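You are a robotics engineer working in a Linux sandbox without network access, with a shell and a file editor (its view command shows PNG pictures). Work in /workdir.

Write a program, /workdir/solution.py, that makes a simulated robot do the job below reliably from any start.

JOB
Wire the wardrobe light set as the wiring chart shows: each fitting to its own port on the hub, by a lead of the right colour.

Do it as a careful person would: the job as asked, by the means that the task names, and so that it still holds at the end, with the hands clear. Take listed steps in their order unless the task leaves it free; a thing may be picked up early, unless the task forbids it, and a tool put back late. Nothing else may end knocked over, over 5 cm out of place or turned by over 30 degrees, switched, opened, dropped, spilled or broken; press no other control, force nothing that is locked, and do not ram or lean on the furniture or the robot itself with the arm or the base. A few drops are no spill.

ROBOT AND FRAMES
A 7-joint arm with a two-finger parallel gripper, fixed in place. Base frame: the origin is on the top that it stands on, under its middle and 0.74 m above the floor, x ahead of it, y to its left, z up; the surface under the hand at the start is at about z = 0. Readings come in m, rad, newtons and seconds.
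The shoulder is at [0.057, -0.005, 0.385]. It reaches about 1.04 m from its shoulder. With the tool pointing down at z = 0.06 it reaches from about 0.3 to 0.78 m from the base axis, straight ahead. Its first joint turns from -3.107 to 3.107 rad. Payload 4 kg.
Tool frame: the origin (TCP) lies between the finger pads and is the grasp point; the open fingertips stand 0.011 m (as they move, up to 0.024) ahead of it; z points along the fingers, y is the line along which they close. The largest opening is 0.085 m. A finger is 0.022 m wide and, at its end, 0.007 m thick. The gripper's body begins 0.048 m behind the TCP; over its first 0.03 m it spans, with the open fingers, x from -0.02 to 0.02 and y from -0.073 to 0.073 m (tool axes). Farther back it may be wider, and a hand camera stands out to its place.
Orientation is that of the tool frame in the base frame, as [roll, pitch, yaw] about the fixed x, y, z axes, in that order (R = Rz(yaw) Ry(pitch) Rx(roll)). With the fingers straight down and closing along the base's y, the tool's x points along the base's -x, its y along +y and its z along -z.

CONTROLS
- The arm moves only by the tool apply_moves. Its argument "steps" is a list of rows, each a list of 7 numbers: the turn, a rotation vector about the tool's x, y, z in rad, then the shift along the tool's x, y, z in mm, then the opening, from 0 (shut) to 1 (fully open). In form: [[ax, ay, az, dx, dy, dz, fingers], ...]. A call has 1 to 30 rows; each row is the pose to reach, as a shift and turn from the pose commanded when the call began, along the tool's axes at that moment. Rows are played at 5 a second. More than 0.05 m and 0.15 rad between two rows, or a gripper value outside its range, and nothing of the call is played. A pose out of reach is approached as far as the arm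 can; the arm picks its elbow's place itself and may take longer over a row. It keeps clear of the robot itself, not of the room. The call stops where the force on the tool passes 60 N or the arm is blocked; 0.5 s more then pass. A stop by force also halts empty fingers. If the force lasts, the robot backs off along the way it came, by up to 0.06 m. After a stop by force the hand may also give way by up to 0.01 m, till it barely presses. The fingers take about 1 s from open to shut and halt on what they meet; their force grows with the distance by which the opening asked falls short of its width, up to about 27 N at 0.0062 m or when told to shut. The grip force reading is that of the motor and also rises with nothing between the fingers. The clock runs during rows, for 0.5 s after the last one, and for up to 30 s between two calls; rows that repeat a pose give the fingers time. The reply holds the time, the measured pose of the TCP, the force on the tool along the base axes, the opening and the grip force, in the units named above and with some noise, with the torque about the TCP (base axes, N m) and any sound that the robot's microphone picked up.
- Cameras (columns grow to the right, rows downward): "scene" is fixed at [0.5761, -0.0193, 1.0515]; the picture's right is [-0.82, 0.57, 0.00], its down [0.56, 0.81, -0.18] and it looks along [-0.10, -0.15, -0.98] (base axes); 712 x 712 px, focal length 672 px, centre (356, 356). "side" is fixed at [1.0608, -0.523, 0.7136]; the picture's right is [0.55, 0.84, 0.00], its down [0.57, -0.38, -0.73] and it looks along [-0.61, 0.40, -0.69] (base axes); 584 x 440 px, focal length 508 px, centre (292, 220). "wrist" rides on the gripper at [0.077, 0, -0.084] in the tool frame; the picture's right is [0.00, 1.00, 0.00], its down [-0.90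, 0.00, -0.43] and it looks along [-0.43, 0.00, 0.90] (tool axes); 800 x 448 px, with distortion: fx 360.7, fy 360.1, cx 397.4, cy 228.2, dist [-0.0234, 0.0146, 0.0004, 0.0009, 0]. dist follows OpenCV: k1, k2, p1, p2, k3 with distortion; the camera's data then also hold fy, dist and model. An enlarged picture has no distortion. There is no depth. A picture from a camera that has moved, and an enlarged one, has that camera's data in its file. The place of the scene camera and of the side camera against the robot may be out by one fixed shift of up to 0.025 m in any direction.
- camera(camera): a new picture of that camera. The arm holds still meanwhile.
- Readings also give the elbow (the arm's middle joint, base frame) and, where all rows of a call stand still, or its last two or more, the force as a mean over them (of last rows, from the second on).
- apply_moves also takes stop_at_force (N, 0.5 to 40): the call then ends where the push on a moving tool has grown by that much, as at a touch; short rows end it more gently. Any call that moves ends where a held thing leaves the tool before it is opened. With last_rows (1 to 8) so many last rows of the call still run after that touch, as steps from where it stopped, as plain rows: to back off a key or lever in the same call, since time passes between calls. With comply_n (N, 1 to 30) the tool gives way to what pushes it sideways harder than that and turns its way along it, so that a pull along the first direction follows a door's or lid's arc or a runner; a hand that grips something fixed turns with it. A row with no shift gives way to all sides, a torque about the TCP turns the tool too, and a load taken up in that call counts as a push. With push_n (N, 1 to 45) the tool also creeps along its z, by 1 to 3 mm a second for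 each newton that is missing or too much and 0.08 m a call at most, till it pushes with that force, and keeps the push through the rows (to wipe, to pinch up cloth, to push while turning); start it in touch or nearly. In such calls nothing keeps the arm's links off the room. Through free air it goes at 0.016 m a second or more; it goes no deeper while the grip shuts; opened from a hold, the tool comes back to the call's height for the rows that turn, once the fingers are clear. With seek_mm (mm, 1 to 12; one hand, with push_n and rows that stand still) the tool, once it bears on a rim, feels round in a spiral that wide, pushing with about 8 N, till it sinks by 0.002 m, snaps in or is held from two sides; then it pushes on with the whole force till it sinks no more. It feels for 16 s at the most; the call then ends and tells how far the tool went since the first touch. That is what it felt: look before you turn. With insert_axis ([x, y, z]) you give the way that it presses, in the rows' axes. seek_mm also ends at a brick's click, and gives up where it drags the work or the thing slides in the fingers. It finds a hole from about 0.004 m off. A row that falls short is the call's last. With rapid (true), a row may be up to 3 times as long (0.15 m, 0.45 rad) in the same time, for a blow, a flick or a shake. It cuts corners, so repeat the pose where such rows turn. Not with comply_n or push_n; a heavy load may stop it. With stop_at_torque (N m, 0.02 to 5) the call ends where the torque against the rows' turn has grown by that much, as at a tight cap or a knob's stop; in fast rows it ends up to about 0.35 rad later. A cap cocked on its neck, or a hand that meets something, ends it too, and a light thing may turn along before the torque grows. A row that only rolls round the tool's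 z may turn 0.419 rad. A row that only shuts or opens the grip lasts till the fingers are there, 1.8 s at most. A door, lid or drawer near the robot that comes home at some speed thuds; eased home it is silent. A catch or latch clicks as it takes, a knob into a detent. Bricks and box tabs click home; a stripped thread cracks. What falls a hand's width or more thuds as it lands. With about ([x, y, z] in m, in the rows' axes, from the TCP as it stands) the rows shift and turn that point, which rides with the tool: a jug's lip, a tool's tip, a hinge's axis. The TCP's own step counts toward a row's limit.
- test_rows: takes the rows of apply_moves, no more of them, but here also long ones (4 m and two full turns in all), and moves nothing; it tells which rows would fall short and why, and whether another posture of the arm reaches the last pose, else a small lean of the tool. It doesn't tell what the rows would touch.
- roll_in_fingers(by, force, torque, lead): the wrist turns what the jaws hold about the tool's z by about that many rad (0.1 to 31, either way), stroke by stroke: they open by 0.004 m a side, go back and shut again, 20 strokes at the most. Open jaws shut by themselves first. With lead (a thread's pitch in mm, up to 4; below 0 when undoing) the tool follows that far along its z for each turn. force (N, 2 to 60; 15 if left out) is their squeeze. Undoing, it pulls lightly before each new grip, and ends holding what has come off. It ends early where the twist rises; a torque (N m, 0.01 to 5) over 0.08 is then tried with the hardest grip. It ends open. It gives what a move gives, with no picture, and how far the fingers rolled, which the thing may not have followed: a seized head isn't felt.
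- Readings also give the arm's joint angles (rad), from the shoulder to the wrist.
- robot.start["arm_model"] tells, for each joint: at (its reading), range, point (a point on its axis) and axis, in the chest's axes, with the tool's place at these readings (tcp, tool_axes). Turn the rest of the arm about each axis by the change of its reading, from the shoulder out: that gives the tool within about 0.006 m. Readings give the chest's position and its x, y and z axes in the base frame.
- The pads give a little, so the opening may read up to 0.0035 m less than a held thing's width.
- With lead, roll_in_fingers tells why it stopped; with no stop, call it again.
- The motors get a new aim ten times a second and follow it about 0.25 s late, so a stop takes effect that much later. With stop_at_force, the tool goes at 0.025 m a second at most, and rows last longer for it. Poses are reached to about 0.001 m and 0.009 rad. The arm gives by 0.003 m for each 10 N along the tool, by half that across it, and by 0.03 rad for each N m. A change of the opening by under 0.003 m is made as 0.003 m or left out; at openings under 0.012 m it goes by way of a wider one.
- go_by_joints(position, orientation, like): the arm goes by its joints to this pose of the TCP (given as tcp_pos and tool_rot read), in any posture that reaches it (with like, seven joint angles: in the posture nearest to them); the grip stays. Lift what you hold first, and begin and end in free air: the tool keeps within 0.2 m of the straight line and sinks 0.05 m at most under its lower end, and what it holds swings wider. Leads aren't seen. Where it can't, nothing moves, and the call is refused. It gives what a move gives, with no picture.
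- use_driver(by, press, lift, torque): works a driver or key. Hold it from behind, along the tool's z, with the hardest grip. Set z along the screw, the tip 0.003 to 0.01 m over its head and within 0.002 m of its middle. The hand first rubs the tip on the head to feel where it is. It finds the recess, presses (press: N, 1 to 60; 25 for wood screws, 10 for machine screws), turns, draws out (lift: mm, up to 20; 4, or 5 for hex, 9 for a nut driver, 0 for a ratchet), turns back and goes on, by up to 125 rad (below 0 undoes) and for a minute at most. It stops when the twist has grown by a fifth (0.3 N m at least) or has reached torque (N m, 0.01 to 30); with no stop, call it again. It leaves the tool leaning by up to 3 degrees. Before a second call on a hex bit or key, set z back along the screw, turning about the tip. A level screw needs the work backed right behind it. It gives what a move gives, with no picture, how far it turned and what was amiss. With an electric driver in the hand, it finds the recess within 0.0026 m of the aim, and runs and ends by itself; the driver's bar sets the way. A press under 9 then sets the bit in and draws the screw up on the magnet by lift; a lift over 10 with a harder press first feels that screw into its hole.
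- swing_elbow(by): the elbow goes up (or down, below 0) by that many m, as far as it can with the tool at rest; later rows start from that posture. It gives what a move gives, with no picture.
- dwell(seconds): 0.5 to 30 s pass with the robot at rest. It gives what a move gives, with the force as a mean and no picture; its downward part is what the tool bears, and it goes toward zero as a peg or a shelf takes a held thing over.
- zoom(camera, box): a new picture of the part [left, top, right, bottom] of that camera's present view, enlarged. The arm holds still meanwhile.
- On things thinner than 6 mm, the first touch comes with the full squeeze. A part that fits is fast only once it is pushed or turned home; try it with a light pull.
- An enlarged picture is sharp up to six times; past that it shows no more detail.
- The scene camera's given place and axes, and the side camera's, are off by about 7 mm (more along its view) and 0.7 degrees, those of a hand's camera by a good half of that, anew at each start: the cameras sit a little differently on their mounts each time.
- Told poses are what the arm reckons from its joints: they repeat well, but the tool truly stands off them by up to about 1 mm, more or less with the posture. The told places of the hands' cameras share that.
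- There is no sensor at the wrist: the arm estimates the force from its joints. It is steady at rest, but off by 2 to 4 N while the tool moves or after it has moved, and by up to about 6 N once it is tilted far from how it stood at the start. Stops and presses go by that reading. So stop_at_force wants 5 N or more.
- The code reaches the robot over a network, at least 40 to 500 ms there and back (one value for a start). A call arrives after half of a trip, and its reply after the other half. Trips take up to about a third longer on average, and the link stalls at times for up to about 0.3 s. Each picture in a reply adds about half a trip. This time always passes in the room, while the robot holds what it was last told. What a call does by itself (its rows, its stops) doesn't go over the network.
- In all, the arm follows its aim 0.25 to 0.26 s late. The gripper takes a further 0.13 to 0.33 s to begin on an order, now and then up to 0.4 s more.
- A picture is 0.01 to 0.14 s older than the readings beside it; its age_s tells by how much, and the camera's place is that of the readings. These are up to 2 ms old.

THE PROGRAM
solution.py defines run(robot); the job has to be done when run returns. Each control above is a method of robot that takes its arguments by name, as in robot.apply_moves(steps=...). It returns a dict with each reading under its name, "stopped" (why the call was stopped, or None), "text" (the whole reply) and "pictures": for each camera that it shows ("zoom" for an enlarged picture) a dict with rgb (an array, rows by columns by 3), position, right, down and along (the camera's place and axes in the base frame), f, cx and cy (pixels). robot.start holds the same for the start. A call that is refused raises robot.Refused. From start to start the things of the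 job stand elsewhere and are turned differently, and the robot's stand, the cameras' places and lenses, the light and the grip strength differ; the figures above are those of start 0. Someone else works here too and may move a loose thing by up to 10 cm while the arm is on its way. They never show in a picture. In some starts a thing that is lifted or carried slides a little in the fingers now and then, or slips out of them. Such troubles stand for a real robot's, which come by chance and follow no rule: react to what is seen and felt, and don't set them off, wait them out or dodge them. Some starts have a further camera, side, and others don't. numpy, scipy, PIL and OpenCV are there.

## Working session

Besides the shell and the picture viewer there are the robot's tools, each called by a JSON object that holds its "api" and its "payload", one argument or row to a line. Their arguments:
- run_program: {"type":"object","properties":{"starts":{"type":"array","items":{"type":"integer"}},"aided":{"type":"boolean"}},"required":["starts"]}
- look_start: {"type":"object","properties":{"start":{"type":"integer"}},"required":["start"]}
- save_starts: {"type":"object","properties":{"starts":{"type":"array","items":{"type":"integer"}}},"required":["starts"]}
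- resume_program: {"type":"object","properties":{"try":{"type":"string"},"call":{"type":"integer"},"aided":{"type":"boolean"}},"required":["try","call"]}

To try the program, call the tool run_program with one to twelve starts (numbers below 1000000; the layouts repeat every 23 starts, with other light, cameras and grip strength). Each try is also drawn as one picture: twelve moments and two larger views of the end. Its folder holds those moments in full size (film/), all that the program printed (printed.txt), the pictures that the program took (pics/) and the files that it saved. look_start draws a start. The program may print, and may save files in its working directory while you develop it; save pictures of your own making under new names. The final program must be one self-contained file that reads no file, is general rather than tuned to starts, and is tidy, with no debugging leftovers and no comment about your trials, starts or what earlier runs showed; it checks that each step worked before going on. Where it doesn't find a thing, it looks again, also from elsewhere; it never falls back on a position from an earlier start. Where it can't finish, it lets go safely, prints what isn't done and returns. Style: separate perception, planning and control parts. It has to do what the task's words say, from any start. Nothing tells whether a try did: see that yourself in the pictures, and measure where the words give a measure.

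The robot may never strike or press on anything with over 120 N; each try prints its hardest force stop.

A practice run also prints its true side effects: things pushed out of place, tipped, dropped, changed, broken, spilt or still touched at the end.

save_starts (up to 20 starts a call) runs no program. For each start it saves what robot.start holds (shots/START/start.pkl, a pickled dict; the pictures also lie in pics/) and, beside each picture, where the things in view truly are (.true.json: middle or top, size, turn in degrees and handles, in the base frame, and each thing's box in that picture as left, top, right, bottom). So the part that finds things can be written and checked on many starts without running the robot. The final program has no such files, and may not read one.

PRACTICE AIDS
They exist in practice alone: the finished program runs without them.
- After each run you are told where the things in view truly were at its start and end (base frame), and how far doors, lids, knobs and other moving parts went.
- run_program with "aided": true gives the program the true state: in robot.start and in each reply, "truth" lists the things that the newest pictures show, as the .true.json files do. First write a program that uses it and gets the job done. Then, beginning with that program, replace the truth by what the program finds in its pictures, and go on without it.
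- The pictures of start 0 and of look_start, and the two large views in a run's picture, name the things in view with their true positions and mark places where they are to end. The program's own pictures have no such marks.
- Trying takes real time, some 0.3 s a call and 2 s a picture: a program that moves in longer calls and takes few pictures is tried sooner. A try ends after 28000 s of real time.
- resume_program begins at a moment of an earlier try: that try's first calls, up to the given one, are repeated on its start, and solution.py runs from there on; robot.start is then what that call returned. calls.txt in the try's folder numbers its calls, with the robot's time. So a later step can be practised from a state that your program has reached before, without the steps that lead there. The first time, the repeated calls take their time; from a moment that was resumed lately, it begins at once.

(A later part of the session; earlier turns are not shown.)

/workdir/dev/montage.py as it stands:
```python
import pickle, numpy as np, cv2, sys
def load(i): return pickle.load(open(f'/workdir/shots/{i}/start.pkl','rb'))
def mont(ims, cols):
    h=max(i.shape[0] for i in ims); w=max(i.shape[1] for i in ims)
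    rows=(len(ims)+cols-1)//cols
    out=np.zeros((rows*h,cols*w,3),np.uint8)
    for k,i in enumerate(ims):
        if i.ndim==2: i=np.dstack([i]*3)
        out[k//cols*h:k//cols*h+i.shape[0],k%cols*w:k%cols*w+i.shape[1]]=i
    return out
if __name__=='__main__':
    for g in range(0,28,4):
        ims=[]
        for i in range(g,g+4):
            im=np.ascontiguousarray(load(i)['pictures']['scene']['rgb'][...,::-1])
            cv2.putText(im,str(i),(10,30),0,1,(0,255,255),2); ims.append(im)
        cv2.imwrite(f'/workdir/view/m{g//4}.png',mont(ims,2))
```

View /workdir/view/n0.png

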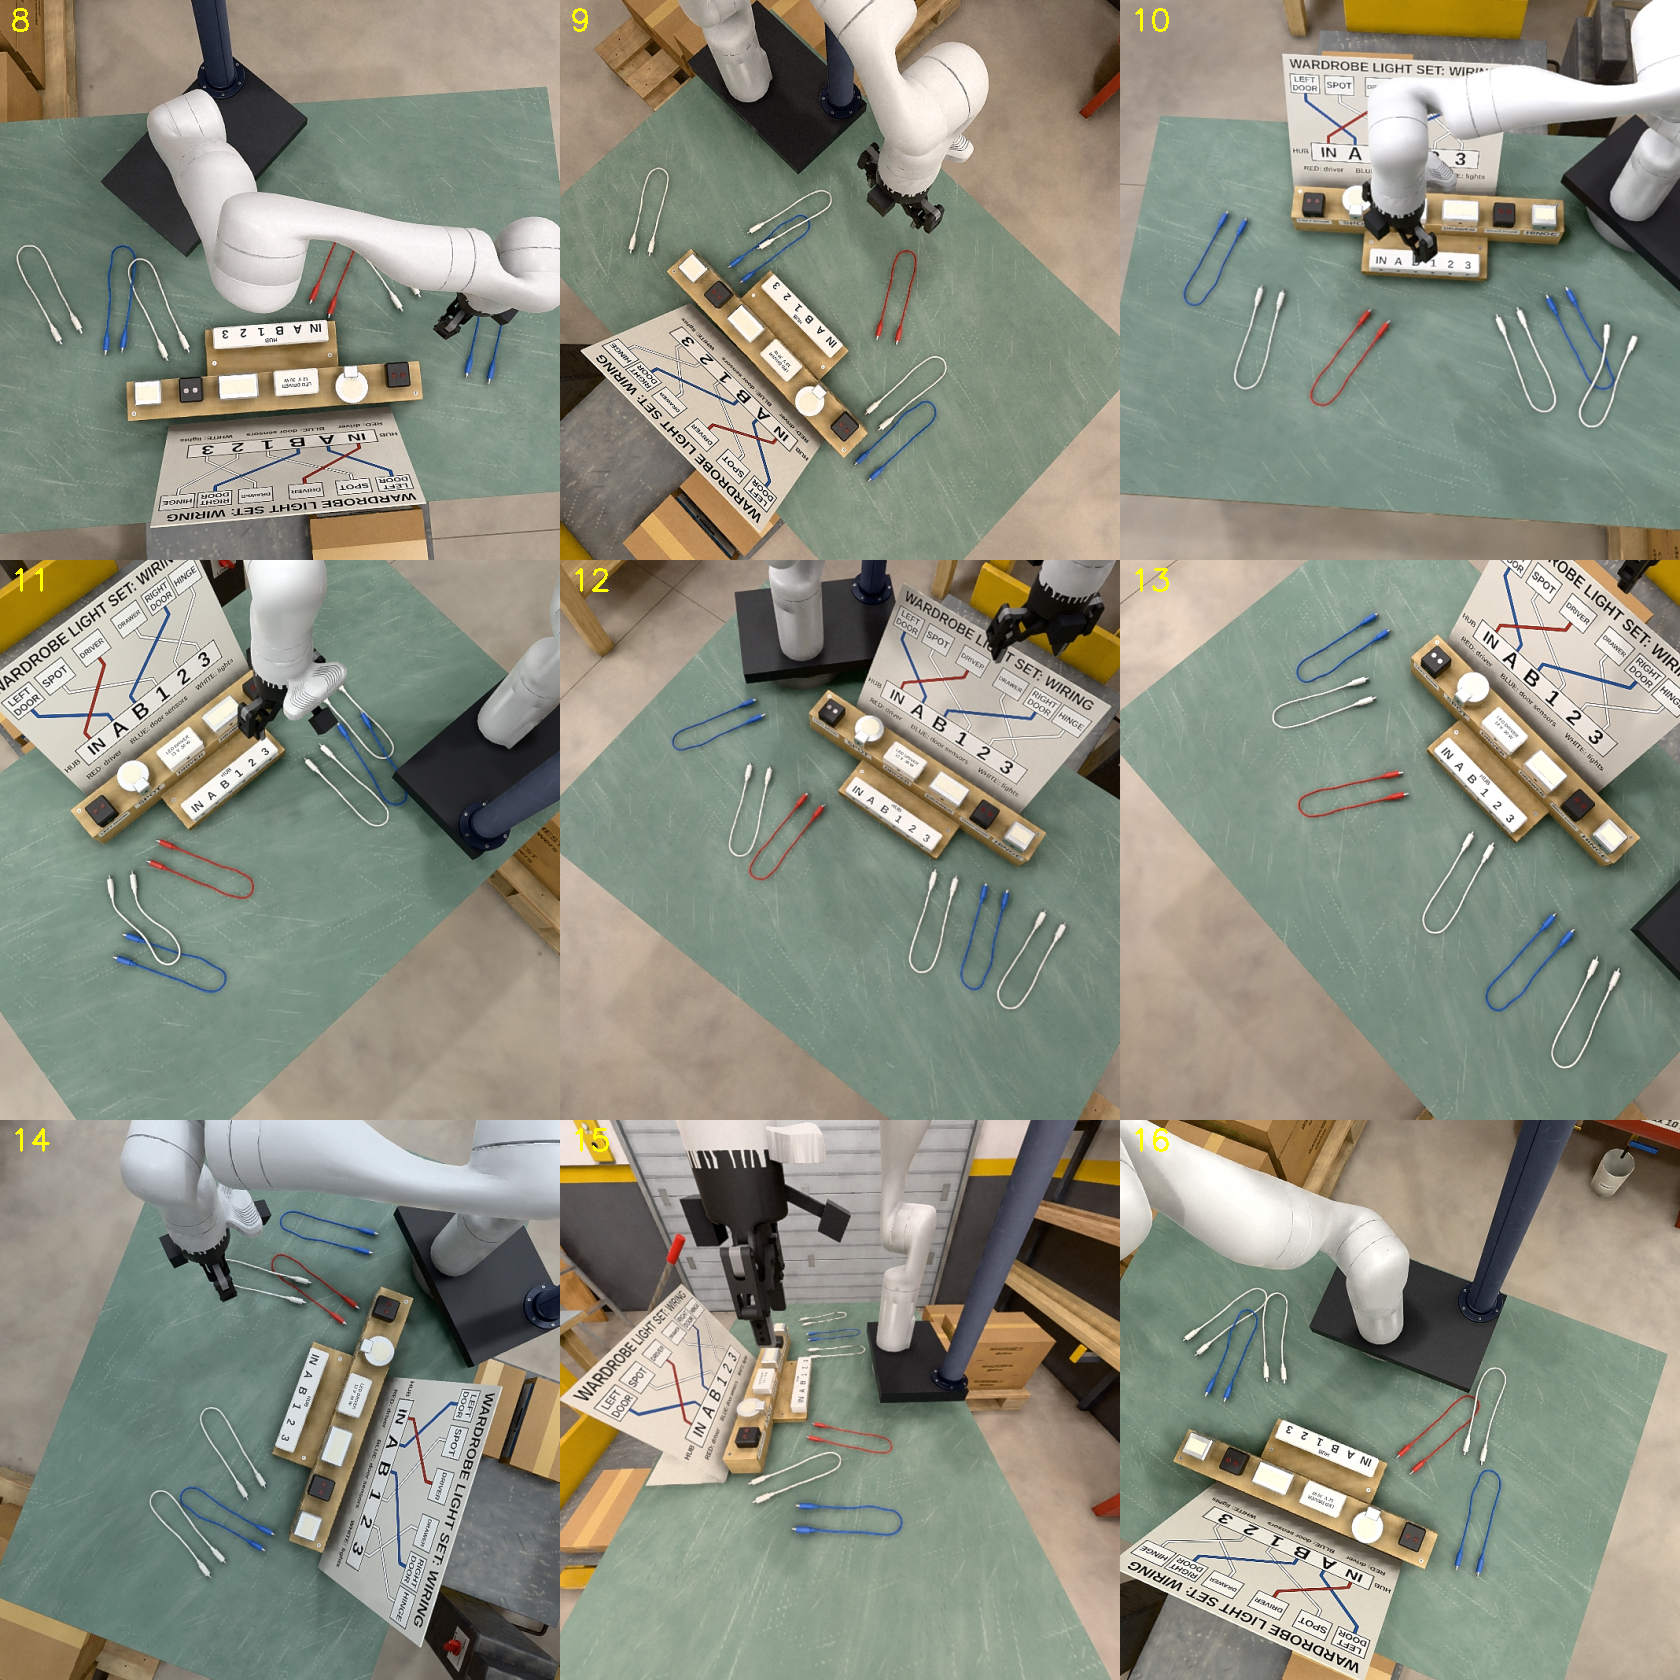

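View /workdir/view/n1.png

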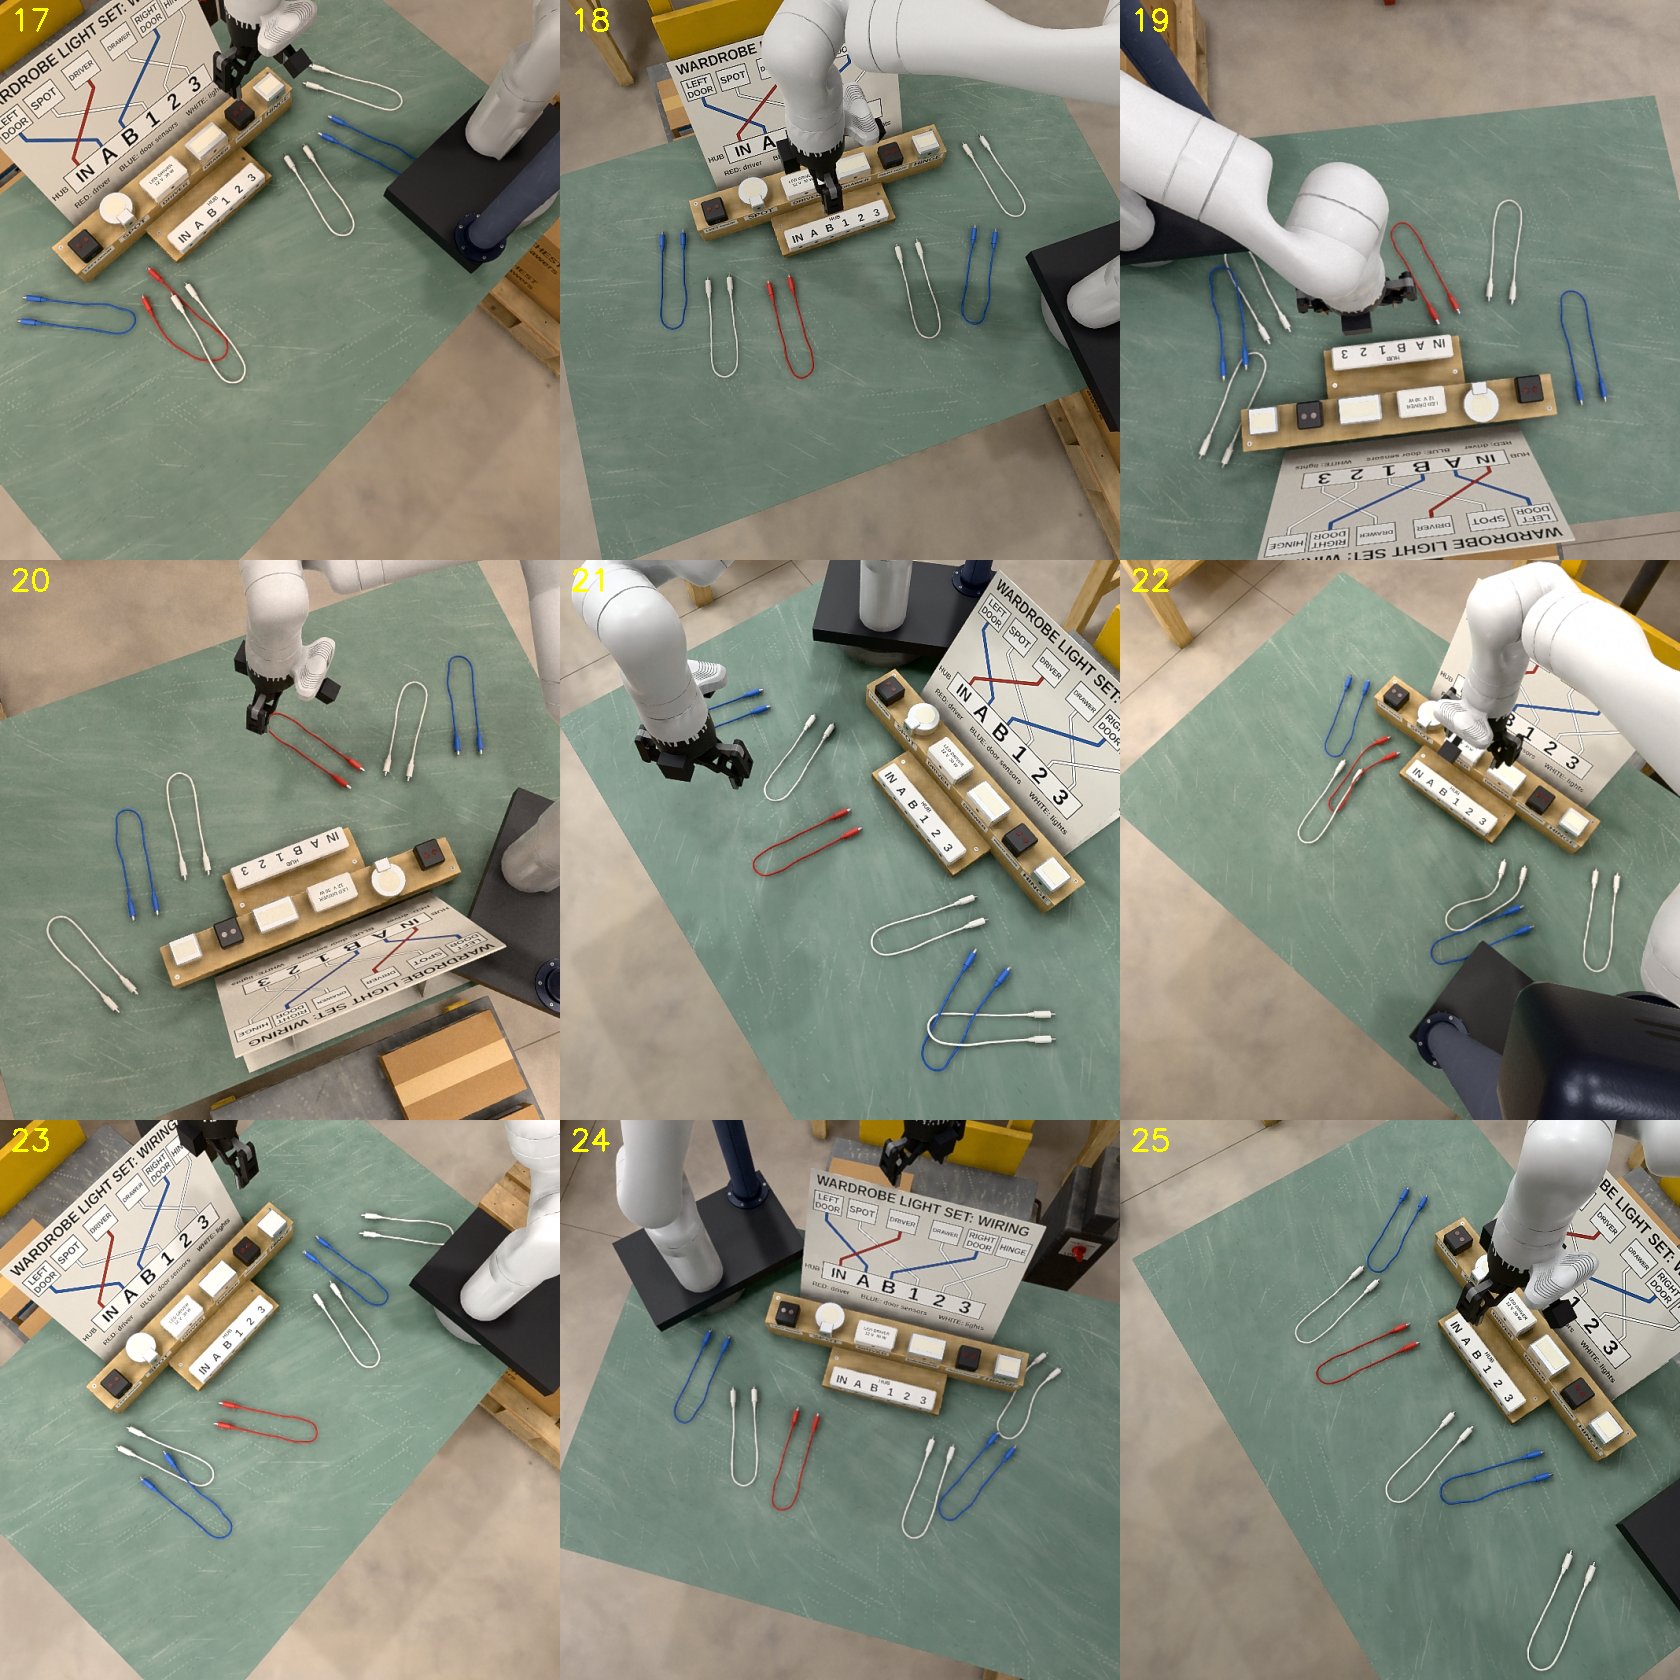

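```bash
cd /workdir; cat > dev/truths.py <<'E'
import json,glob,numpy as np
def things(i):
    out={}
    for f in glob.glob(f'/workdir/shots/{i}/pics/*.true.json'):
        for t in json.load(open(f))['things']:
            out[(t['name'],tuple(t.get('centre',t.get('top',[]))))]=t
    return list(out.values())
if __name__=='__main__':
    names=set()
    for i in range(28):
        T=things(i); names|={t['name'] for t in T}
        P=[t for t in T if 'plug' in t['name']]
        print(i,len(P),' '.join(f"{t['name'][0]}({t['centre'][0]:.2f},{t['centre'][1]:.2f},r{np.hypot(t['centre'][0]-.06,t['centre'][1]):.2f})" for t in P[::2]), 'z',min(t['centre'][2] for t in P))
    print(names)
E
python3 dev/truths.py
```

```text
0 10 b(0.77,-0.26,r0.76) w(0.76,-0.34,r0.77) r(0.58,-0.22,r0.57) w(0.25,-0.26,r0.32) b(0.18,-0.34,r0.36) z 0.006
1 10 b(0.15,-0.06,r0.11) w(0.30,-0.07,r0.25) r(0.40,0.02,r0.34) w(0.59,0.23,r0.58) b(0.65,0.35,r0.68) z 0.006
2 10 b(0.90,0.13,r0.85) w(0.80,0.31,r0.80) r(0.65,0.31,r0.66) w(0.44,0.34,r0.51) b(0.29,0.24,r0.34) z 0.006
3 10 b(0.44,0.17,r0.42) w(0.47,0.03,r0.41) r(0.35,-0.00,r0.29) w(0.09,-0.27,r0.27) b(0.08,-0.37,r0.37) z 0.006
4 10 b(0.67,0.11,r0.62) w(0.56,0.05,r0.50) r(0.41,0.04,r0.35) w(0.14,-0.21,r0.23) b(0.17,-0.33,r0.35) z 0.006
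5 10 b(0.29,0.84,r0.87) w(0.39,0.78,r0.85) r(0.21,0.67,r0.68) w(0.29,0.27,r0.36) b(0.36,0.19,r0.36) z 0.006
6 10 b(0.78,-0.48,r0.86) w(0.75,-0.37,r0.78) r(0.65,-0.35,r0.69) w(0.55,-0.10,r0.50) b(0.34,-0.02,r0.28) z 0.005
7 10 b(0.21,0.72,r0.73) w(0.31,0.74,r0.78) r(0.20,0.60,r0.62) w(0.24,0.36,r0.40) b(0.27,0.20,r0.29) z 0.006
8 10 b(0.70,0.09,r0.64) w(0.48,0.12,r0.44) r(0.39,-0.01,r0.33) w(0.21,-0.25,r0.30) b(0.12,-0.33,r0.33) z 0.005
9 10 b(0.45,0.79,r0.88) w(0.36,0.73,r0.79) r(0.21,0.62,r0.64) w(0.28,0.26,r0.34) b(0.36,0.29,r0.41) z 0.005
10 10 b(0.67,-0.55,r0.82) w(0.72,-0.36,r0.75) r(0.59,-0.19,r0.56) w(0.40,-0.00,r0.34) b(0.30,0.03,r0.24) z 0.006
11 10 b(0.20,0.81,r0.82) w(0.32,0.75,r0.79) r(0.30,0.66,r0.70) w(0.25,0.29,r0.35) b(0.27,0.20,r0.29) z 0.006
12 10 b(0.13,-0.14,r0.15) w(0.30,-0.15,r0.28) r(0.38,-0.05,r0.32) w(0.59,0.20,r0.56) b(0.63,0.29,r0.64) z 0.006
13 10 b(0.90,0.13,r0.85) w(0.81,0.24,r0.79) r(0.62,0.32,r0.65) w(0.43,0.30,r0.48) b(0.22,0.30,r0.34) z 0.006
14 10 b(0.16,-0.14,r0.17) w(0.34,-0.10,r0.29) r(0.26,-0.01,r0.20) w(0.59,0.25,r0.59) b(0.63,0.35,r0.66) z 0.006
15 10 b(0.30,0.48,r0.54) w(0.39,0.42,r0.53) r(0.29,0.27,r0.36) w(0.31,-0.07,r0.26) b(0.31,-0.18,r0.31) z 0.006
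16 10 b(0.43,0.36,r0.52) w(0.22,0.29,r0.33) r(0.29,0.18,r0.29) w(0.22,-0.17,r0.23) b(0.30,-0.26,r0.36) z 0.005
17 10 b(0.42,0.83,r0.90) w(0.25,0.62,r0.65) r(0.29,0.66,r0.70) w(0.31,0.27,r0.37) b(0.30,0.17,r0.29) z 0.005
18 10 b(0.79,-0.43,r0.85) w(0.73,-0.30,r0.73) r(0.61,-0.25,r0.61) w(0.34,-0.24,r0.36) b(0.17,-0.23,r0.25) z 0.006
19 10 b(0.44,0.81,r0.90) w(0.24,0.68,r0.70) r(0.25,0.57,r0.60) w(0.25,0.25,r0.31) b(0.31,0.17,r0.30) z 0.006
20 10 b(0.20,-0.23,r0.27) w(0.31,-0.12,r0.27) r(0.41,-0.09,r0.36) w(0.58,0.20,r0.56) b(0.64,0.30,r0.65) z 0.006
21 10 b(0.22,-0.24,r0.29) w(0.27,-0.11,r0.24) r(0.46,-0.01,r0.40) w(0.59,0.24,r0.58) b(0.69,0.25,r0.68) z 0.006
22 10 b(0.42,0.81,r0.88) w(0.24,0.68,r0.70) r(0.35,0.65,r0.71) w(0.28,0.27,r0.35) b(0.23,0.20,r0.26) z 0.005
23 10 b(0.77,-0.26,r0.76) w(0.76,-0.34,r0.77) r(0.58,-0.22,r0.57) w(0.25,-0.26,r0.32) b(0.18,-0.34,r0.36) z 0.006
24 10 b(0.15,-0.06,r0.11) w(0.30,-0.07,r0.25) r(0.40,0.02,r0.34) w(0.59,0.23,r0.58) b(0.65,0.35,r0.68) z 0.006
25 10 b(0.90,0.13,r0.85) w(0.80,0.31,r0.80) r(0.65,0.31,r0.66) w(0.44,0.34,r0.51) b(0.30,0.24,r0.34) z 0.006
26 10 b(0.46,0.21,r0.45) w(0.51,0.04,r0.45) r(0.36,0.04,r0.31) w(0.11,-0.23,r0.23) b(0.09,-0.33,r0.33) z 0.006
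27 10 b(0.67,0.11,r0.62) w(0.56,0.05,r0.50) r(0.41,0.04,r0.35) w(0.14,-0.21,r0.23) b(0.17,-0.33,r0.35) z 0.006
{'blue plug', 'red lead', 'white plug', 'blue lead', 'red plug', 'white lead'}
```

{"api": "look_start", "payload": {
  "start": 3
}}

```text
t: 0.0
tcp_pos: [0.4849, -0.2446, 0.304]
tool_rot: [-3.141, -0.002, -3.142]
wrist_force: [0.0, 0.0, 0.0]
moment: [0.0, 0.0, 0.0]
finger_gap: 0.0851
finger_force: 0.0
joint angles: [-0.239, 0.536, 0.452, 1.518, -0.246, 1.145, -2.403]
elbow: [0.27, -0.0571, 0.745]
chest position: [0.0, -0.0002, 0.3848]
chest axes: [[1.0, 0.0002, 0.0], [-0.0002, 1.0, 0.0], [0.0, 0.0, 1.0]]
pictures: runs/003_start3/pics/000_scene.png, runs/003_start3/pics/000_wrist.png, runs/003_start3/pics/000_side.png
```

```bash
cd /workdir; cat > dev/base.py <<'E'
import time, json, os
import numpy as np, cv2
from scipy.spatial.transform import Rotation as Rot

def unit(v):
    v=np.asarray(v,float); return v/np.linalg.norm(v)
def cam_R(p): return np.array([p['right'],p['down'],p['along']],float).T
def ray(p,uv):
    uv=np.asarray(uv,float).reshape(-1,2)
    K=np.array([[p['f'],0,p['cx']],[0,p.get('fy',p['f']),p['cy']],[0,0,1.]])
    xy=cv2.undistortPoints(uv[:,None],K,np.asarray(p.get('dist',np.zeros(5)),float))[:,0]
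    return np.c_[xy,np.ones(len(xy))]@cam_R(p).T
def on_z(p,uv,z):
    d=ray(p,uv); o=np.asarray(p['position']); return o+d*((z-o[2])/d[:,2])[:,None]
def proj(p,X):
    X=(np.asarray(X,float).reshape(-1,3)-p['position'])@cam_R(p)
    K=np.array([[p['f'],0,p['cx']],[0,p.get('fy',p['f']),p['cy']],[0,0,1.]])
    return cv2.projectPoints(X,np.zeros(3),np.zeros(3),K,np.asarray(p.get('dist',np.zeros(5)),float))[0][:,0]
class Arm:
    def __init__(s,robot):
        s.r=robot; s.last=robot.start; s.open=min(1,robot.start['finger_gap']/.085)
    @property
    def p(s): return np.array(s.last['tcp_pos'])
    @property
    def R(s): return Rot.from_euler('xyz',s.last['tool_rot']).as_matrix()
    def call(s,name,show=True,**k):
        t=time.time(); r=getattr(s.r,name)(**k)
        if 'tcp_pos' in r: s.last=r
        if show: print(name,'real %.1f'%(time.time()-t),'t',r.get('t'),r.get('tcp_pos'),r.get('tool_rot'),'F',r.get('wrist_force'),'gap',r.get('finger_gap'),r.get('finger_force'),r.get('stopped'),list(r.get('pictures',{})),flush=True)
        return r
    def rows(s,p,R,op,step=.045,turn=.14):
        d=s.R.T@(np.asarray(p)-s.p); w=Rot.from_matrix(s.R.T@R).as_rotvec()
        n=int(max(1,np.ceil(np.linalg.norm(d)/step),np.ceil(np.linalg.norm(w)/turn)))
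        return [[*map(float,w*k/n),*map(float,d*1000*k/n),float(op)] for k in range(1,n+1)]
    def move(s,p=None,R=None,gap=None,step=.045,turn=.14,hold=0,**k):
        p=s.p if p is None else p; R=s.R if R is None else R
        if gap is not None: s.open=gap/.085
        while True:
            rows=s.rows(p,R,s.open,step,turn); rows+=[rows[-1]]*hold
            r=s.call('apply_moves',steps=rows[:30],**k)
            if len(rows)<=30 or r['stopped']: return r
def tool(fwd,pitch=0,roll=0):
    f=unit([fwd[0],fwd[1],0]); x=-f; z=np.array([0,0,-1.]); R=np.array([x,np.cross(z,x),z]).T
    return R@Rot.from_rotvec([roll,0,0]).as_matrix()@Rot.from_rotvec([0,pitch,0]).as_matrix()
E
cd dev; python3 -c "
from base import *; from montage import load
s=load(0); p=s['pictures']['scene']; q=s['pictures']['side']
print(on_z(p,[[256,305],[372,232]],.035))
print(on_z(p,[[109,275],[402,96],[424,128],[133,310]],.04))
def tri(a,b):
    A=np.zeros((3,3));B=np.zeros(3)
    for c,u in ((p,a),(q,b)):
        d=unit(ray(c,u)[0]);M=np.eye(3)-np.outer(d,d);A+=M;B+=M@c['position']
    return np.linalg.solve(A,B)
print(tri([190,243],[152,319]),tri([397,121],[86,182]),tri([256,305],[221,290]))
"
cat > /workdir/dev/e1.py <<'E'
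def run(robot):
    print(os.getcwd(), os.listdir('.'), os.path.exists('/workdir/dev'), os.cpu_count())
    print([a for a in dir(robot) if not a.startswith('_')])
    t=time.time(); a=np.random.rand(1000,1000); a@a; print('matmul',time.time()-t)
    A=Arm(robot)
    o=np.array([.455,-.333,0]); v=unit([0.05,-1,0]); u=np.cross(v,[0,0,1.])
    R=tool(v)
    r=A.move(o-.1*v+[0,0,.2],R); print(r['text'])
    r=A.call('camera',camera='wrist'); print(r['text'], r.keys())
    r=A.move(o-.04*v+[0,0,.08],R)
    r=A.call('camera',camera='wrist')
    r=A.call('zoom',camera='wrist',box=[300,150,500,350]); print(r['text'],{k:(x if k!='rgb' else x.shape) for k,x in r['pictures']['zoom'].items()})
    r=A.call('zoom',camera='wrist',box=[0,0,800,448]); print({k:(x if k!='rgb' else x.shape) for k,x in r['pictures']['zoom'].items()})
    r=A.call('zoom',camera='wrist',box=[200,200,600,300]); print({k:(x if k!='rgb' else x.shape) for k,x in r['pictures']['zoom'].items()})
    r=A.call('zoom',camera='side',box=[120,80,360,320]); print({k:(x if k!='rgb' else x.shape) for k,x in r['pictures']['zoom'].items()})
    r=A.call('zoom',camera='scene',box=[120,300,400,520]); print({k:(x if k!='rgb' else x.shape) for k,x in r['pictures']['zoom'].items()})
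    r=A.call('test_rows',steps=[[0,0,0,0,0,-100,1],[0,0,0,0,600,-100,1]]); print(r)
    A.call('dwell',seconds=5)
    r=A.move(A.p+[0,0,.2])
    r=A.call('go_by_joints',position=[.5,0,.3],orientation=[3.14,0,0]); print(r['text'])
E
cd /workdir; cat dev/base.py dev/e1.py > solution.py
```

```text
[[ 0.55156317 -0.32609208  0.035     ]
 [ 0.33443375 -0.32015748  0.035     ]]
[[ 0.7133319  -0.49672147  0.04      ]
 [ 0.15946879 -0.48254783  0.04      ]
 [ 0.16335611 -0.41567951  0.04      ]
 [ 0.71214757 -0.42714582  0.04      ]]
[ 0.57864569 -0.44908158  0.09290692] [ 0.20884928 -0.43388454  0.09324633] [ 0.54947377 -0.32582151  0.0466372 ]
```

{"api": "run_program", "payload": {
  "starts": [0]
}}

```text
start 0: the program ran to its end; ended at 21 s after 13 calls; force stops 0; side effects: none; picture: runs/004_start0/film.png
truly, at the start (base frame, m): blue lead middle [0.738, -0.147, 0.003]; blue plug middle [0.771, -0.255, 0.006], turned -175.0 degrees; blue plug middle [0.707, -0.258, 0.006], turned 171.0 degrees; white lead middle [0.701, -0.24, 0.002]; white plug middle [0.755, -0.337, 0.006], turned -164.0 degrees; white plug middle [0.713, -0.35, 0.006], turned -164.0 degrees; red lead middle [0.507, -0.139, 0.002]; red plug middle [0.581, -0.223, 0.006], turned -150.0 degrees; red plug middle [0.543, -0.245, 0.006], turned -150.0 degrees; white lead middle [0.254, -0.148, 0.002]; white plug middle [0.246, -0.259, 0.006], turned 165.0 degrees; white plug middle [0.203, -0.247, 0.006], turned 165.0 degrees; blue lead middle [0.154, -0.228, 0.002]; blue plug middle [0.182, -0.336, 0.006], turned -177.0 degrees; blue plug middle [0.138, -0.339, 0.006], turned -177.0 degrees; white lead middle [-0.026, -0.2, 0.002]
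truly, at the end (base frame, m): blue lead middle [0.738, -0.147, 0.003]; blue plug middle [0.771, -0.255, 0.006], turned -175.0 degrees; blue plug middle [0.707, -0.258, 0.006], turned 171.0 degrees; white lead middle [0.701, -0.24, 0.002]; white plug middle [0.755, -0.337, 0.006], turned -164.0 degrees; white plug middle [0.713, -0.35, 0.006], turned -164.0 degrees; red lead middle [0.507, -0.139, 0.002]; red plug middle [0.581, -0.223, 0.006], turned -150.0 degrees; red plug middle [0.543, -0.245, 0.006], turned -150.0 degrees; white lead middle [0.254, -0.148, 0.002]; white plug middle [0.246, -0.259, 0.006], turned 165.0 degrees; white plug middle [0.203, -0.247, 0.006], turned 165.0 degrees; blue lead middle [0.154, -0.228, 0.002]; blue plug middle [0.182, -0.336, 0.006], turned -177.0 degrees; blue plug middle [0.138, -0.339, 0.006], turned -177.0 degrees; white lead middle [-0.026, -0.2, 0.002]
cy': 175.0, 'age_s': 0.04, 'rgb': (448, 800, 3)}
zoom real 0.6 t None None None F None gap None None None ['zoom']
{'position': array([ 0.4487, -0.2162,  0.1654]), 'right': array([ 9.987e-01,  5.050e-02, -3.000e-04]), 'down': array([ 0.0457, -0.9005,  0.4323]), 'along': array([ 0.0215, -0.4318, -0.9017]), 'f': 357.6, 'cx': 398.5, 'cy': 228.3, 'age_s': 0.029, 'rgb': (448, 800, 3)}
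zoom real 0.6 t None None None F None gap None None None ['zoom']
{'position': array([ 0.4487, -0.2162,  0.1654]), 'right': array([ 9.987e-01,  5.050e-02, -4.000e-04]), 'down': array([ 0.0457, -0.9006,  0.4322]), 'along': array([ 0.0214, -0.4317, -0.9017]), 'f': 716.9, 'cx': 395.3, 'cy': 180.2, 'age_s': 0.037, 'rgb': (448, 800, 3)}
zoom real 0.5 t None None None F None gap None None None ['zoom']
{'position': array([ 1.0608, -0.523 ,  0.7136]), 'right': array([0.547 , 0.8371, 0.    ]), 'down': array([ 0.5743, -0.3753, -0.7276]), 'along': array([-0.6091,  0.398 , -0.686 ]), 'f': 931.3, 'cx': 387.3, 'cy': 256.7, 'age_s': 0.104, 'rgb': (440, 584, 3)}
zoom real 0.7 t None None None F None gap None None None ['zoom']
{'position': array([ 0.5761, -0.0193,  1.0515]), 'right': array([-0.8193,  0.5734,  0.    ]), 'down': array([ 0.5642,  0.8061, -0.1787]), 'along': array([-0.1025, -0.1464, -0.9839]), 'f': 1709.4, 'cx': 600.1, 'cy': 218.7, 'age_s': 0.064, 'rgb': (712, 712, 3)}
test_rows real 0.4 t None None None F None gap None None None []
{'stopped': None, 'text': 'would fall short: row 2 (row 2: joint 4 at its end (1 is at the shoulder); short by 0.318 m and 0.0 rad; no clear posture reaches the last pose from here)', 'would fall short': 'row 2 (row 2: joint 4 at its end (1 is at the shoulder); short by 0.318 m and 0.0 rad; no clear posture reaches the last pose from here)', 'pictures': {}}
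dwell real 2.2 t 13.0 [0.4528, -0.2935, 0.0807] [3.141, 0.002, 1.622] F [-2.7, 0.5, -0.2] gap 0.085 0.0 None []
apply_moves real 1.0 t 14.9 [0.4528, -0.2934, 0.2812] [3.139, 0.002, 1.623] F [-0.2, 0.4, -0.2] gap 0.085 0.1 None []
go_by_joints real 2.5 t 20.4 [0.4999, -0.0001, 0.2997] [3.14, 0.0, 0.001] F [-0.8, -0.3, -1.5] gap 0.085 0.1 None []
t: 20.4
tcp_pos: [0.4999, -0.0001, 0.2997]
tool_rot: [3.14, 0.0, 0.001]
wrist_force: [-0.8, -0.3, -1.5]
moment: [0.13, -0.13, 0.04]
finger_gap: 0.085
finger_force: 0.1
joint angles: [0.368, 0.44, 0.529, 1.707, -0.248, 1.061, 0.243]
elbow: [0.232, 0.06, 0.7642]
chest position: [0.0001, 0.0, 0.3848]
chest axes: [[1.0, 0.0, 0.0], [0.0, 1.0, 0.0], [0.0, 0.0, 1.0]]
```

```bash
cd /workdir; cat runs/004_start0/printed.txt | cut -c1-400 | head -40; ls runs/004_start0 runs/004_start0/pics; cat runs/004_start0/calls.txt | cut -c1-200
```

```text
/workdir/runs/004_start0 ['.link', 'solution.py', 'printed.txt', 'pics'] True 2
['Refused', 'start']
matmul 0.04337811470031738
apply_moves real 1.3 t 2.9 [0.4506, -0.2327, 0.1994] [3.141, -0.003, 1.618] F [-0.4, 1.0, -0.9] gap 0.085 0.1 None []
t: 2.9
tcp_pos: [0.4506, -0.2327, 0.1994]
tool_rot: [3.141, -0.003, 1.618]
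wrist_force: [-0.4, 1.0, -0.9]
moment: [-0.19, -0.08, 0.04]
finger_gap: 0.085
finger_force: 0.1
joint angles: [-1.0, 0.724, -0.723, 1.752, 0.59, 0.897, 1.637]
elbow: [0.2031, -0.236, 0.703]
joints allow a turn about the tool's z of: [6.109, -1.92]
chest position: [0.0001, 0.0, 0.3848]
chest axes: [[1.0, 0.0, 0.0], [0.0, 1.0, 0.0], [0.0, 0.0, 1.0]]
camera real 0.9 t None None None F None gap None None None ['wrist']
taken dict_keys(['stopped', 'text', 'taken', 'pictures'])
apply_moves real 0.7 t 4.7 [0.4529, -0.2939, 0.0802] [3.141, 0.0, 1.622] F [-1.4, 0.0, 0.4] gap 0.085 0.1 None []
camera real 0.7 t None None None F None gap None None None ['wrist']
zoom real 0.6 t None None None F None gap None None None ['zoom']
2.23 times; it has an f, cx and cy of its own {'position': array([ 0.4487, -0.2162,  0.1653]), 'right': array([ 9.987e-01,  5.050e-02, -5.000e-04]), 'down': array([ 0.0458, -0.9006,  0.4322]), 'along': array([ 0.0213, -0.4317, -0.9018]), 'f': 803.6, 'cx': 394.3, 'cy': 175.0, 'age_s': 0.04, 'rgb': (448, 800, 3)}
zoom real 0.6 t None None None F None gap None None None ['zoom']
{'position': array([ 0.4487, -0.2162,  0.1654]), 'right': array([ 9.987e-01,  5.050e-02, -3.000e-04]), 'down': array([ 0.0457, -0.9005,  0.4323]), 'along': array([ 0.0215, -0.4318, -0.9017]), 'f': 357.6, 'cx': 398.5, 'cy': 228.3, 'age_s': 0.029, 'rgb': (448, 800, 3)}
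zoom real 0.6 t None None None F None gap None None None ['zoom']
{'position': array([ 0.4487, -0.2162,  0.1654]), 'right': array([ 9.987e-01,  5.050e-02, -4.000e-04]), 'down': array([ 0.0457, -0.9006,  0.4322]), 'along': array([ 0.0214, -0.4317, -0.9017]), 'f': 716.9, 'cx': 395.3, 'cy': 180.2, 'age_s': 0.037, 'rgb': (448, 800, 3)}
zoom real 0.5 t None None None F None gap None None None ['zoom']
{'position': array([ 1.0608, -0.523 ,  0.7136]), 'right': array([0.547 , 0.8371, 0.    ]), 'down': array([ 0.5743, -0.3753, -0.7276]), 'along': array([-0.6091,  0.398 , -0.686 ]), 'f': 931.3, 'cx': 387.3, 'cy': 256.7, 'age_s': 0.104, 'rgb': (440, 584, 3)}
zoom real 0.7 t None None None F None gap None None None ['zoom']
{'position': array([ 0.5761, -0.0193,  1.0515]), 'right': array([-0.8193,  0.5734,  0.    ]), 'down': array([ 0.5642,  0.8061, -0.1787]), 'along': array([-0.1025, -0.1464, -0.9839]), 'f': 1709.4, 'cx': 600.1, 'cy': 218.7, 'age_s': 0.064, 'rgb': (712, 712, 3)}
test_rows real 0.4 t None None None F None gap None None None []
{'stopped': None, 'text': 'would fall short: row 2 (row 2: joint 4 at its end (1 is at the shoulder); short by 0.318 m and 0.0 rad; no clear posture reaches the last pose from here)', 'would fall short': 'row 2 (row 2: joint 4 at its end (1 is at the shoulder); short by 0.318 m and 0.0 rad; no clear posture reaches the last pose from here)', 'pictures': {}}
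dwell real 2.2 t 13.0 [0.4528, -0.2935, 0.0807] [3.141, 0.002, 1.622] F [-2.7, 0.5, -0.2] gap 0.085 0.0 None []
apply_moves real 1.0 t 14.9 [0.4528, -0.2934, 0.2812] [3.139, 0.002, 1.623] F [-0.2, 0.4, -0.2] gap 0.085 0.1 None []
go_by_joints real 2.5 t 20.4 [0.4999, -0.0001, 0.2997] [3.14, 0.0, 0.001] F [-0.8, -0.3, -1.5] gap 0.085 0.1 None []
t: 20.4
tcp_pos: [0.4999, -0.0001, 0.2997]
tool_rot: [3.14, 0.0, 0.001]
wrist_force: [-0.8, -0.3, -1.5]
moment: [0.13, -0.13, 0.04]
runs/004_start0:
calls.txt
film
film.png
pics
printed.txt
solution.py

runs/004_start0/pics:
000_scene.json
000_scene.png
000_side.json
000_side.png
000_wrist.json
000_wrist.png
002_wrist.json
002_wrist.png
004_wrist.json
004_wrist.png
005_zoom.json
005_zoom.png
007_zoom.json
007_zoom.png
008_zoom.json
008_zoom.png
009_zoom.json
009_zoom.png
010_zoom.json
010_zoom.png
1 2.9 s apply_moves
2 3.2 s camera
3 4.7 s apply_moves
4 5.0 s camera
5 5.4 s zoom
6 5.8 s zoom
7 6.1 s zoom
8 6.5 s zoom
9 6.9 s zoom
10 7.3 s test_rows
11 13.0 s dwell
12 14.9 s apply_moves
13 20.4 s go_by_joints
```

```bash
cd /workdir; cat > dev/mm.py <<'E'
import sys,cv2
sys.path.insert(0,'/workdir/dev')
from montage import mont
out,cols,scale=sys.argv[1],int(sys.argv[2]),float(sys.argv[3])
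ims=[]
for f in sys.argv[4:]:
    im=cv2.imread(f)
    if scale!=1: im=cv2.resize(im,None,fx=scale,fy=scale,interpolation=cv2.INTER_AREA)
    cv2.putText(im,f.split('/')[-1][:-4],(4,14),0,.5,(0,255,255),1); ims.append(im)
cv2.imwrite('/workdir/view/'+out+'.png',mont(ims,cols))
E
P=runs/004_start0/pics; python3 dev/mm.py a 2 1 $P/002_wrist.png $P/004_wrist.png $P/005_zoom.png $P/009_zoom.png
```

```text
(no output)
```

View /workdir/view/a.png

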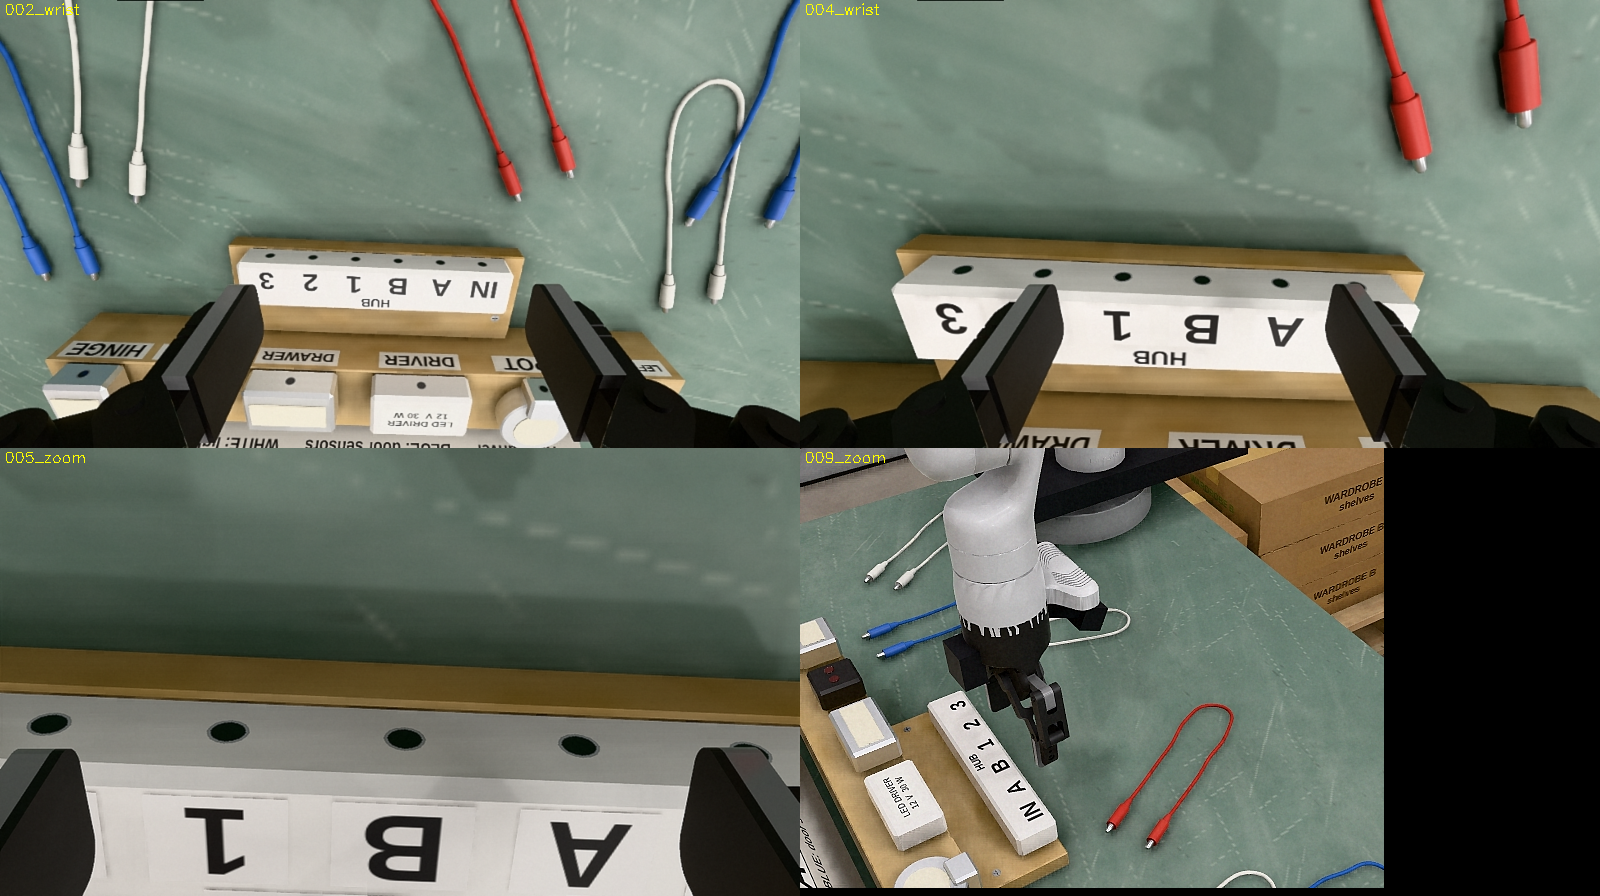

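```bash
cd /workdir; cat > dev/e2.py <<'E'
def run(robot):
    A=Arm(robot)
    o=np.array([.447,-.328,0]); v=unit([-0.025,-1,0]); u=np.cross(v,[0,0,1.]); z=np.array([0,0,1.])
    def shot(P,yaw,pitch,roll=0,zoom=True):
        f=Rot.from_rotvec(z*yaw).apply(v)
        A.move(o+P[0]*u+P[1]*v+P[2]*z,tool(f,pitch,roll),hold=2)
        r=A.call('camera',camera='wrist',show=False)
        if zoom: A.call('zoom',camera='wrist',box=[200,90,600,314],show=False)
    A.move(o-.1*v+.25*z,tool(v))
    for x in (.19,.1,0,-.1,-.19): shot([x,-.0,.15],0,-.45)
    for x in (-.19,-.1,0,.1,.19): shot([x,-.03,.09],0,-.6)
    for x in (.19,.1,0,-.1,-.19): shot([x,.05,.17],0,0)
    for x in (-.06,.06): shot([x,-.03,.08],0,0)
    for x in (.06,-.06): shot([x,-.06,.06],0,-.6)
    for yaw in (-.9,.9):
        shot([yaw*.05,-.05,.13],yaw,-.3)
        shot([yaw*.2,-.02,.13],yaw,-.4)
    shot([0,-.05,.2],0,-.9)
    shot([0,-.0,.3],0,-.6)
    shot([0,0,.25],0,.3)
    shot([0,0,.25],1.5,.3)
    shot([0,-.05,.2],2.6,0)
    A.call('zoom',camera='side',box=[0,0,292,220])
    A.call('camera',camera='side')
    A.call('camera',camera='scene')
E
cat dev/base.py dev/e2.py > solution.py
```

```text
(no output)
```

{"api": "run_program", "payload": {
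  "starts": [0]
}}

```text
start 0: the program ran to its end; ended at 85 s after 88 calls; force stops 0; side effects: none; picture: runs/005_start0/film.png
truly, at the start (base frame, m): blue lead middle [0.738, -0.147, 0.003]; blue plug middle [0.771, -0.255, 0.006], turned -175.0 degrees; blue plug middle [0.707, -0.258, 0.006], turned 171.0 degrees; white lead middle [0.701, -0.24, 0.002]; white plug middle [0.755, -0.337, 0.006], turned -164.0 degrees; white plug middle [0.713, -0.35, 0.006], turned -164.0 degrees; red lead middle [0.507, -0.139, 0.002]; red plug middle [0.581, -0.223, 0.006], turned -150.0 degrees; red plug middle [0.543, -0.245, 0.006], turned -150.0 degrees; white lead middle [0.254, -0.148, 0.002]; white plug middle [0.246, -0.259, 0.006], turned 165.0 degrees; white plug middle [0.203, -0.247, 0.006], turned 165.0 degrees; blue lead middle [0.154, -0.228, 0.002]; blue plug middle [0.182, -0.336, 0.006], turned -177.0 degrees; blue plug middle [0.138, -0.339, 0.006], turned -177.0 degrees; white lead middle [-0.026, -0.2, 0.002]
truly, at the end (base frame, m): blue lead middle [0.738, -0.147, 0.003]; blue plug middle [0.771, -0.255, 0.006], turned -175.0 degrees; blue plug middle [0.707, -0.258, 0.006], turned 171.0 degrees; white lead middle [0.701, -0.24, 0.002]; white plug middle [0.755, -0.337, 0.006], turned -164.0 degrees; white plug middle [0.713, -0.35, 0.006], turned -164.0 degrees; red lead middle [0.507, -0.139, 0.002]; red plug middle [0.581, -0.223, 0.006], turned -150.0 degrees; red plug middle [0.543, -0.245, 0.006], turned -150.0 degrees; white lead middle [0.254, -0.148, 0.002]; white plug middle [0.246, -0.259, 0.006], turned 165.0 degrees; white plug middle [0.203, -0.247, 0.006], turned 165.0 degrees; blue lead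 middle [0.154, -0.228, 0.002]; blue plug middle [0.182, -0.336, 0.006], turned -177.0 degrees; blue plug middle [0.138, -0.339, 0.006], turned -177.0 degrees; white lead middle [-0.026, -0.2, 0.002]
] [-3.14, 0.597, 1.548] F [-0.8, -1.2, -0.1] gap 0.085 0.0 None []
apply_moves real 1.5 t 29.5 [0.2574, -0.2935, 0.0893] [-3.138, 0.606, 1.546] F [0.1, -1.1, 0.2] gap 0.085 0.1 None []
apply_moves real 1.6 t 33.1 [0.2554, -0.3731, 0.1695] [3.138, 0.002, 1.543] F [-0.5, -0.4, -0.7] gap 0.085 0.1 None []
apply_moves real 0.9 t 35.6 [0.3461, -0.3749, 0.171] [-3.141, 0.0, 1.551] F [-1.0, -1.1, -1.4] gap 0.085 0.1 None []
apply_moves real 0.9 t 38.1 [0.4454, -0.3781, 0.1696] [3.14, 0.0, 1.541] F [-0.4, 0.5, 1.3] gap 0.085 0.0 None []
apply_moves real 0.9 t 40.6 [0.5458, -0.3803, 0.1707] [3.14, -0.005, 1.55] F [-0.6, 0.7, -0.3] gap 0.085 0.1 None []
apply_moves real 0.8 t 43.0 [0.6359, -0.3828, 0.1693] [-3.14, 0.003, 1.55] F [0.6, -0.9, -1.4] gap 0.085 0.1 None []
apply_moves real 1.1 t 45.9 [0.5079, -0.2985, 0.0802] [-3.141, 0.004, 1.541] F [0.3, -0.6, 0.5] gap 0.085 0.1 None []
apply_moves real 0.9 t 48.3 [0.3883, -0.297, 0.0799] [3.14, -0.003, 1.545] F [-0.1, 0.4, 0.3] gap 0.085 0.0 None []
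apply_moves real 1.1 t 51.3 [0.3886, -0.2665, 0.0602] [-3.134, 0.6, 1.546] F [-0.9, 0.2, -0.4] gap 0.085 0.0 None []
apply_moves real 0.9 t 53.8 [0.5077, -0.2689, 0.0603] [3.138, 0.604, 1.546] F [-0.5, -0.8, 0.4] gap 0.085 0.2 None []
apply_moves real 1.3 t 57.0 [0.4939, -0.2796, 0.1298] [-3.137, 0.293, 0.651] F [-0.6, -1.0, -0.1] gap 0.085 0.1 None []
apply_moves real 1.1 t 60.0 [0.6271, -0.3125, 0.1295] [3.14, 0.403, 0.642] F [-0.7, -0.8, 1.1] gap 0.085 0.1 None []
apply_moves real 2.0 t 64.6 [0.4026, -0.277, 0.1306] [3.141, 0.302, 2.445] F [0.0, 0.1, 1.4] gap 0.085 0.0 None []
apply_moves real 1.0 t 67.4 [0.2681, -0.3036, 0.1294] [-3.141, 0.4, 2.449] F [-0.2, 0.3, -0.5] gap 0.085 0.0 None []
apply_moves real 1.4 t 71.0 [0.4486, -0.2786, 0.201] [3.142, 0.897, 1.543] F [0.7, -0.6, 0.4] gap 0.085 0.1 None []
apply_moves real 0.9 t 73.7 [0.4467, -0.3283, 0.3005] [3.136, 0.601, 1.548] F [0.6, 0.2, 1.2] gap 0.085 0.0 None []
apply_moves real 1.4 t 77.0 [0.4466, -0.3276, 0.2486] [-3.14, -0.302, 1.545] F [-0.4, 2.3, -1.3] gap 0.085 0.0 None []
apply_moves real 1.6 t 81.1 [0.4472, -0.3284, 0.2505] [-3.141, -0.304, 3.044] F [-0.6, -0.7, 1.1] gap 0.085 0.1 None []
apply_moves real 0.7 t 83.4 [0.447, -0.3155, 0.2383] [3.114, -0.236, -2.978] F [-0.3, 0.5, -1.5] gap 0.085 0.1 None []
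zoom real 0.6 t None None None F None gap None None None ['zoom']
camera real 0.6 t None None None F None gap None None None ['side']
camera real 0.9 t None None None F None gap None None None ['scene']
```

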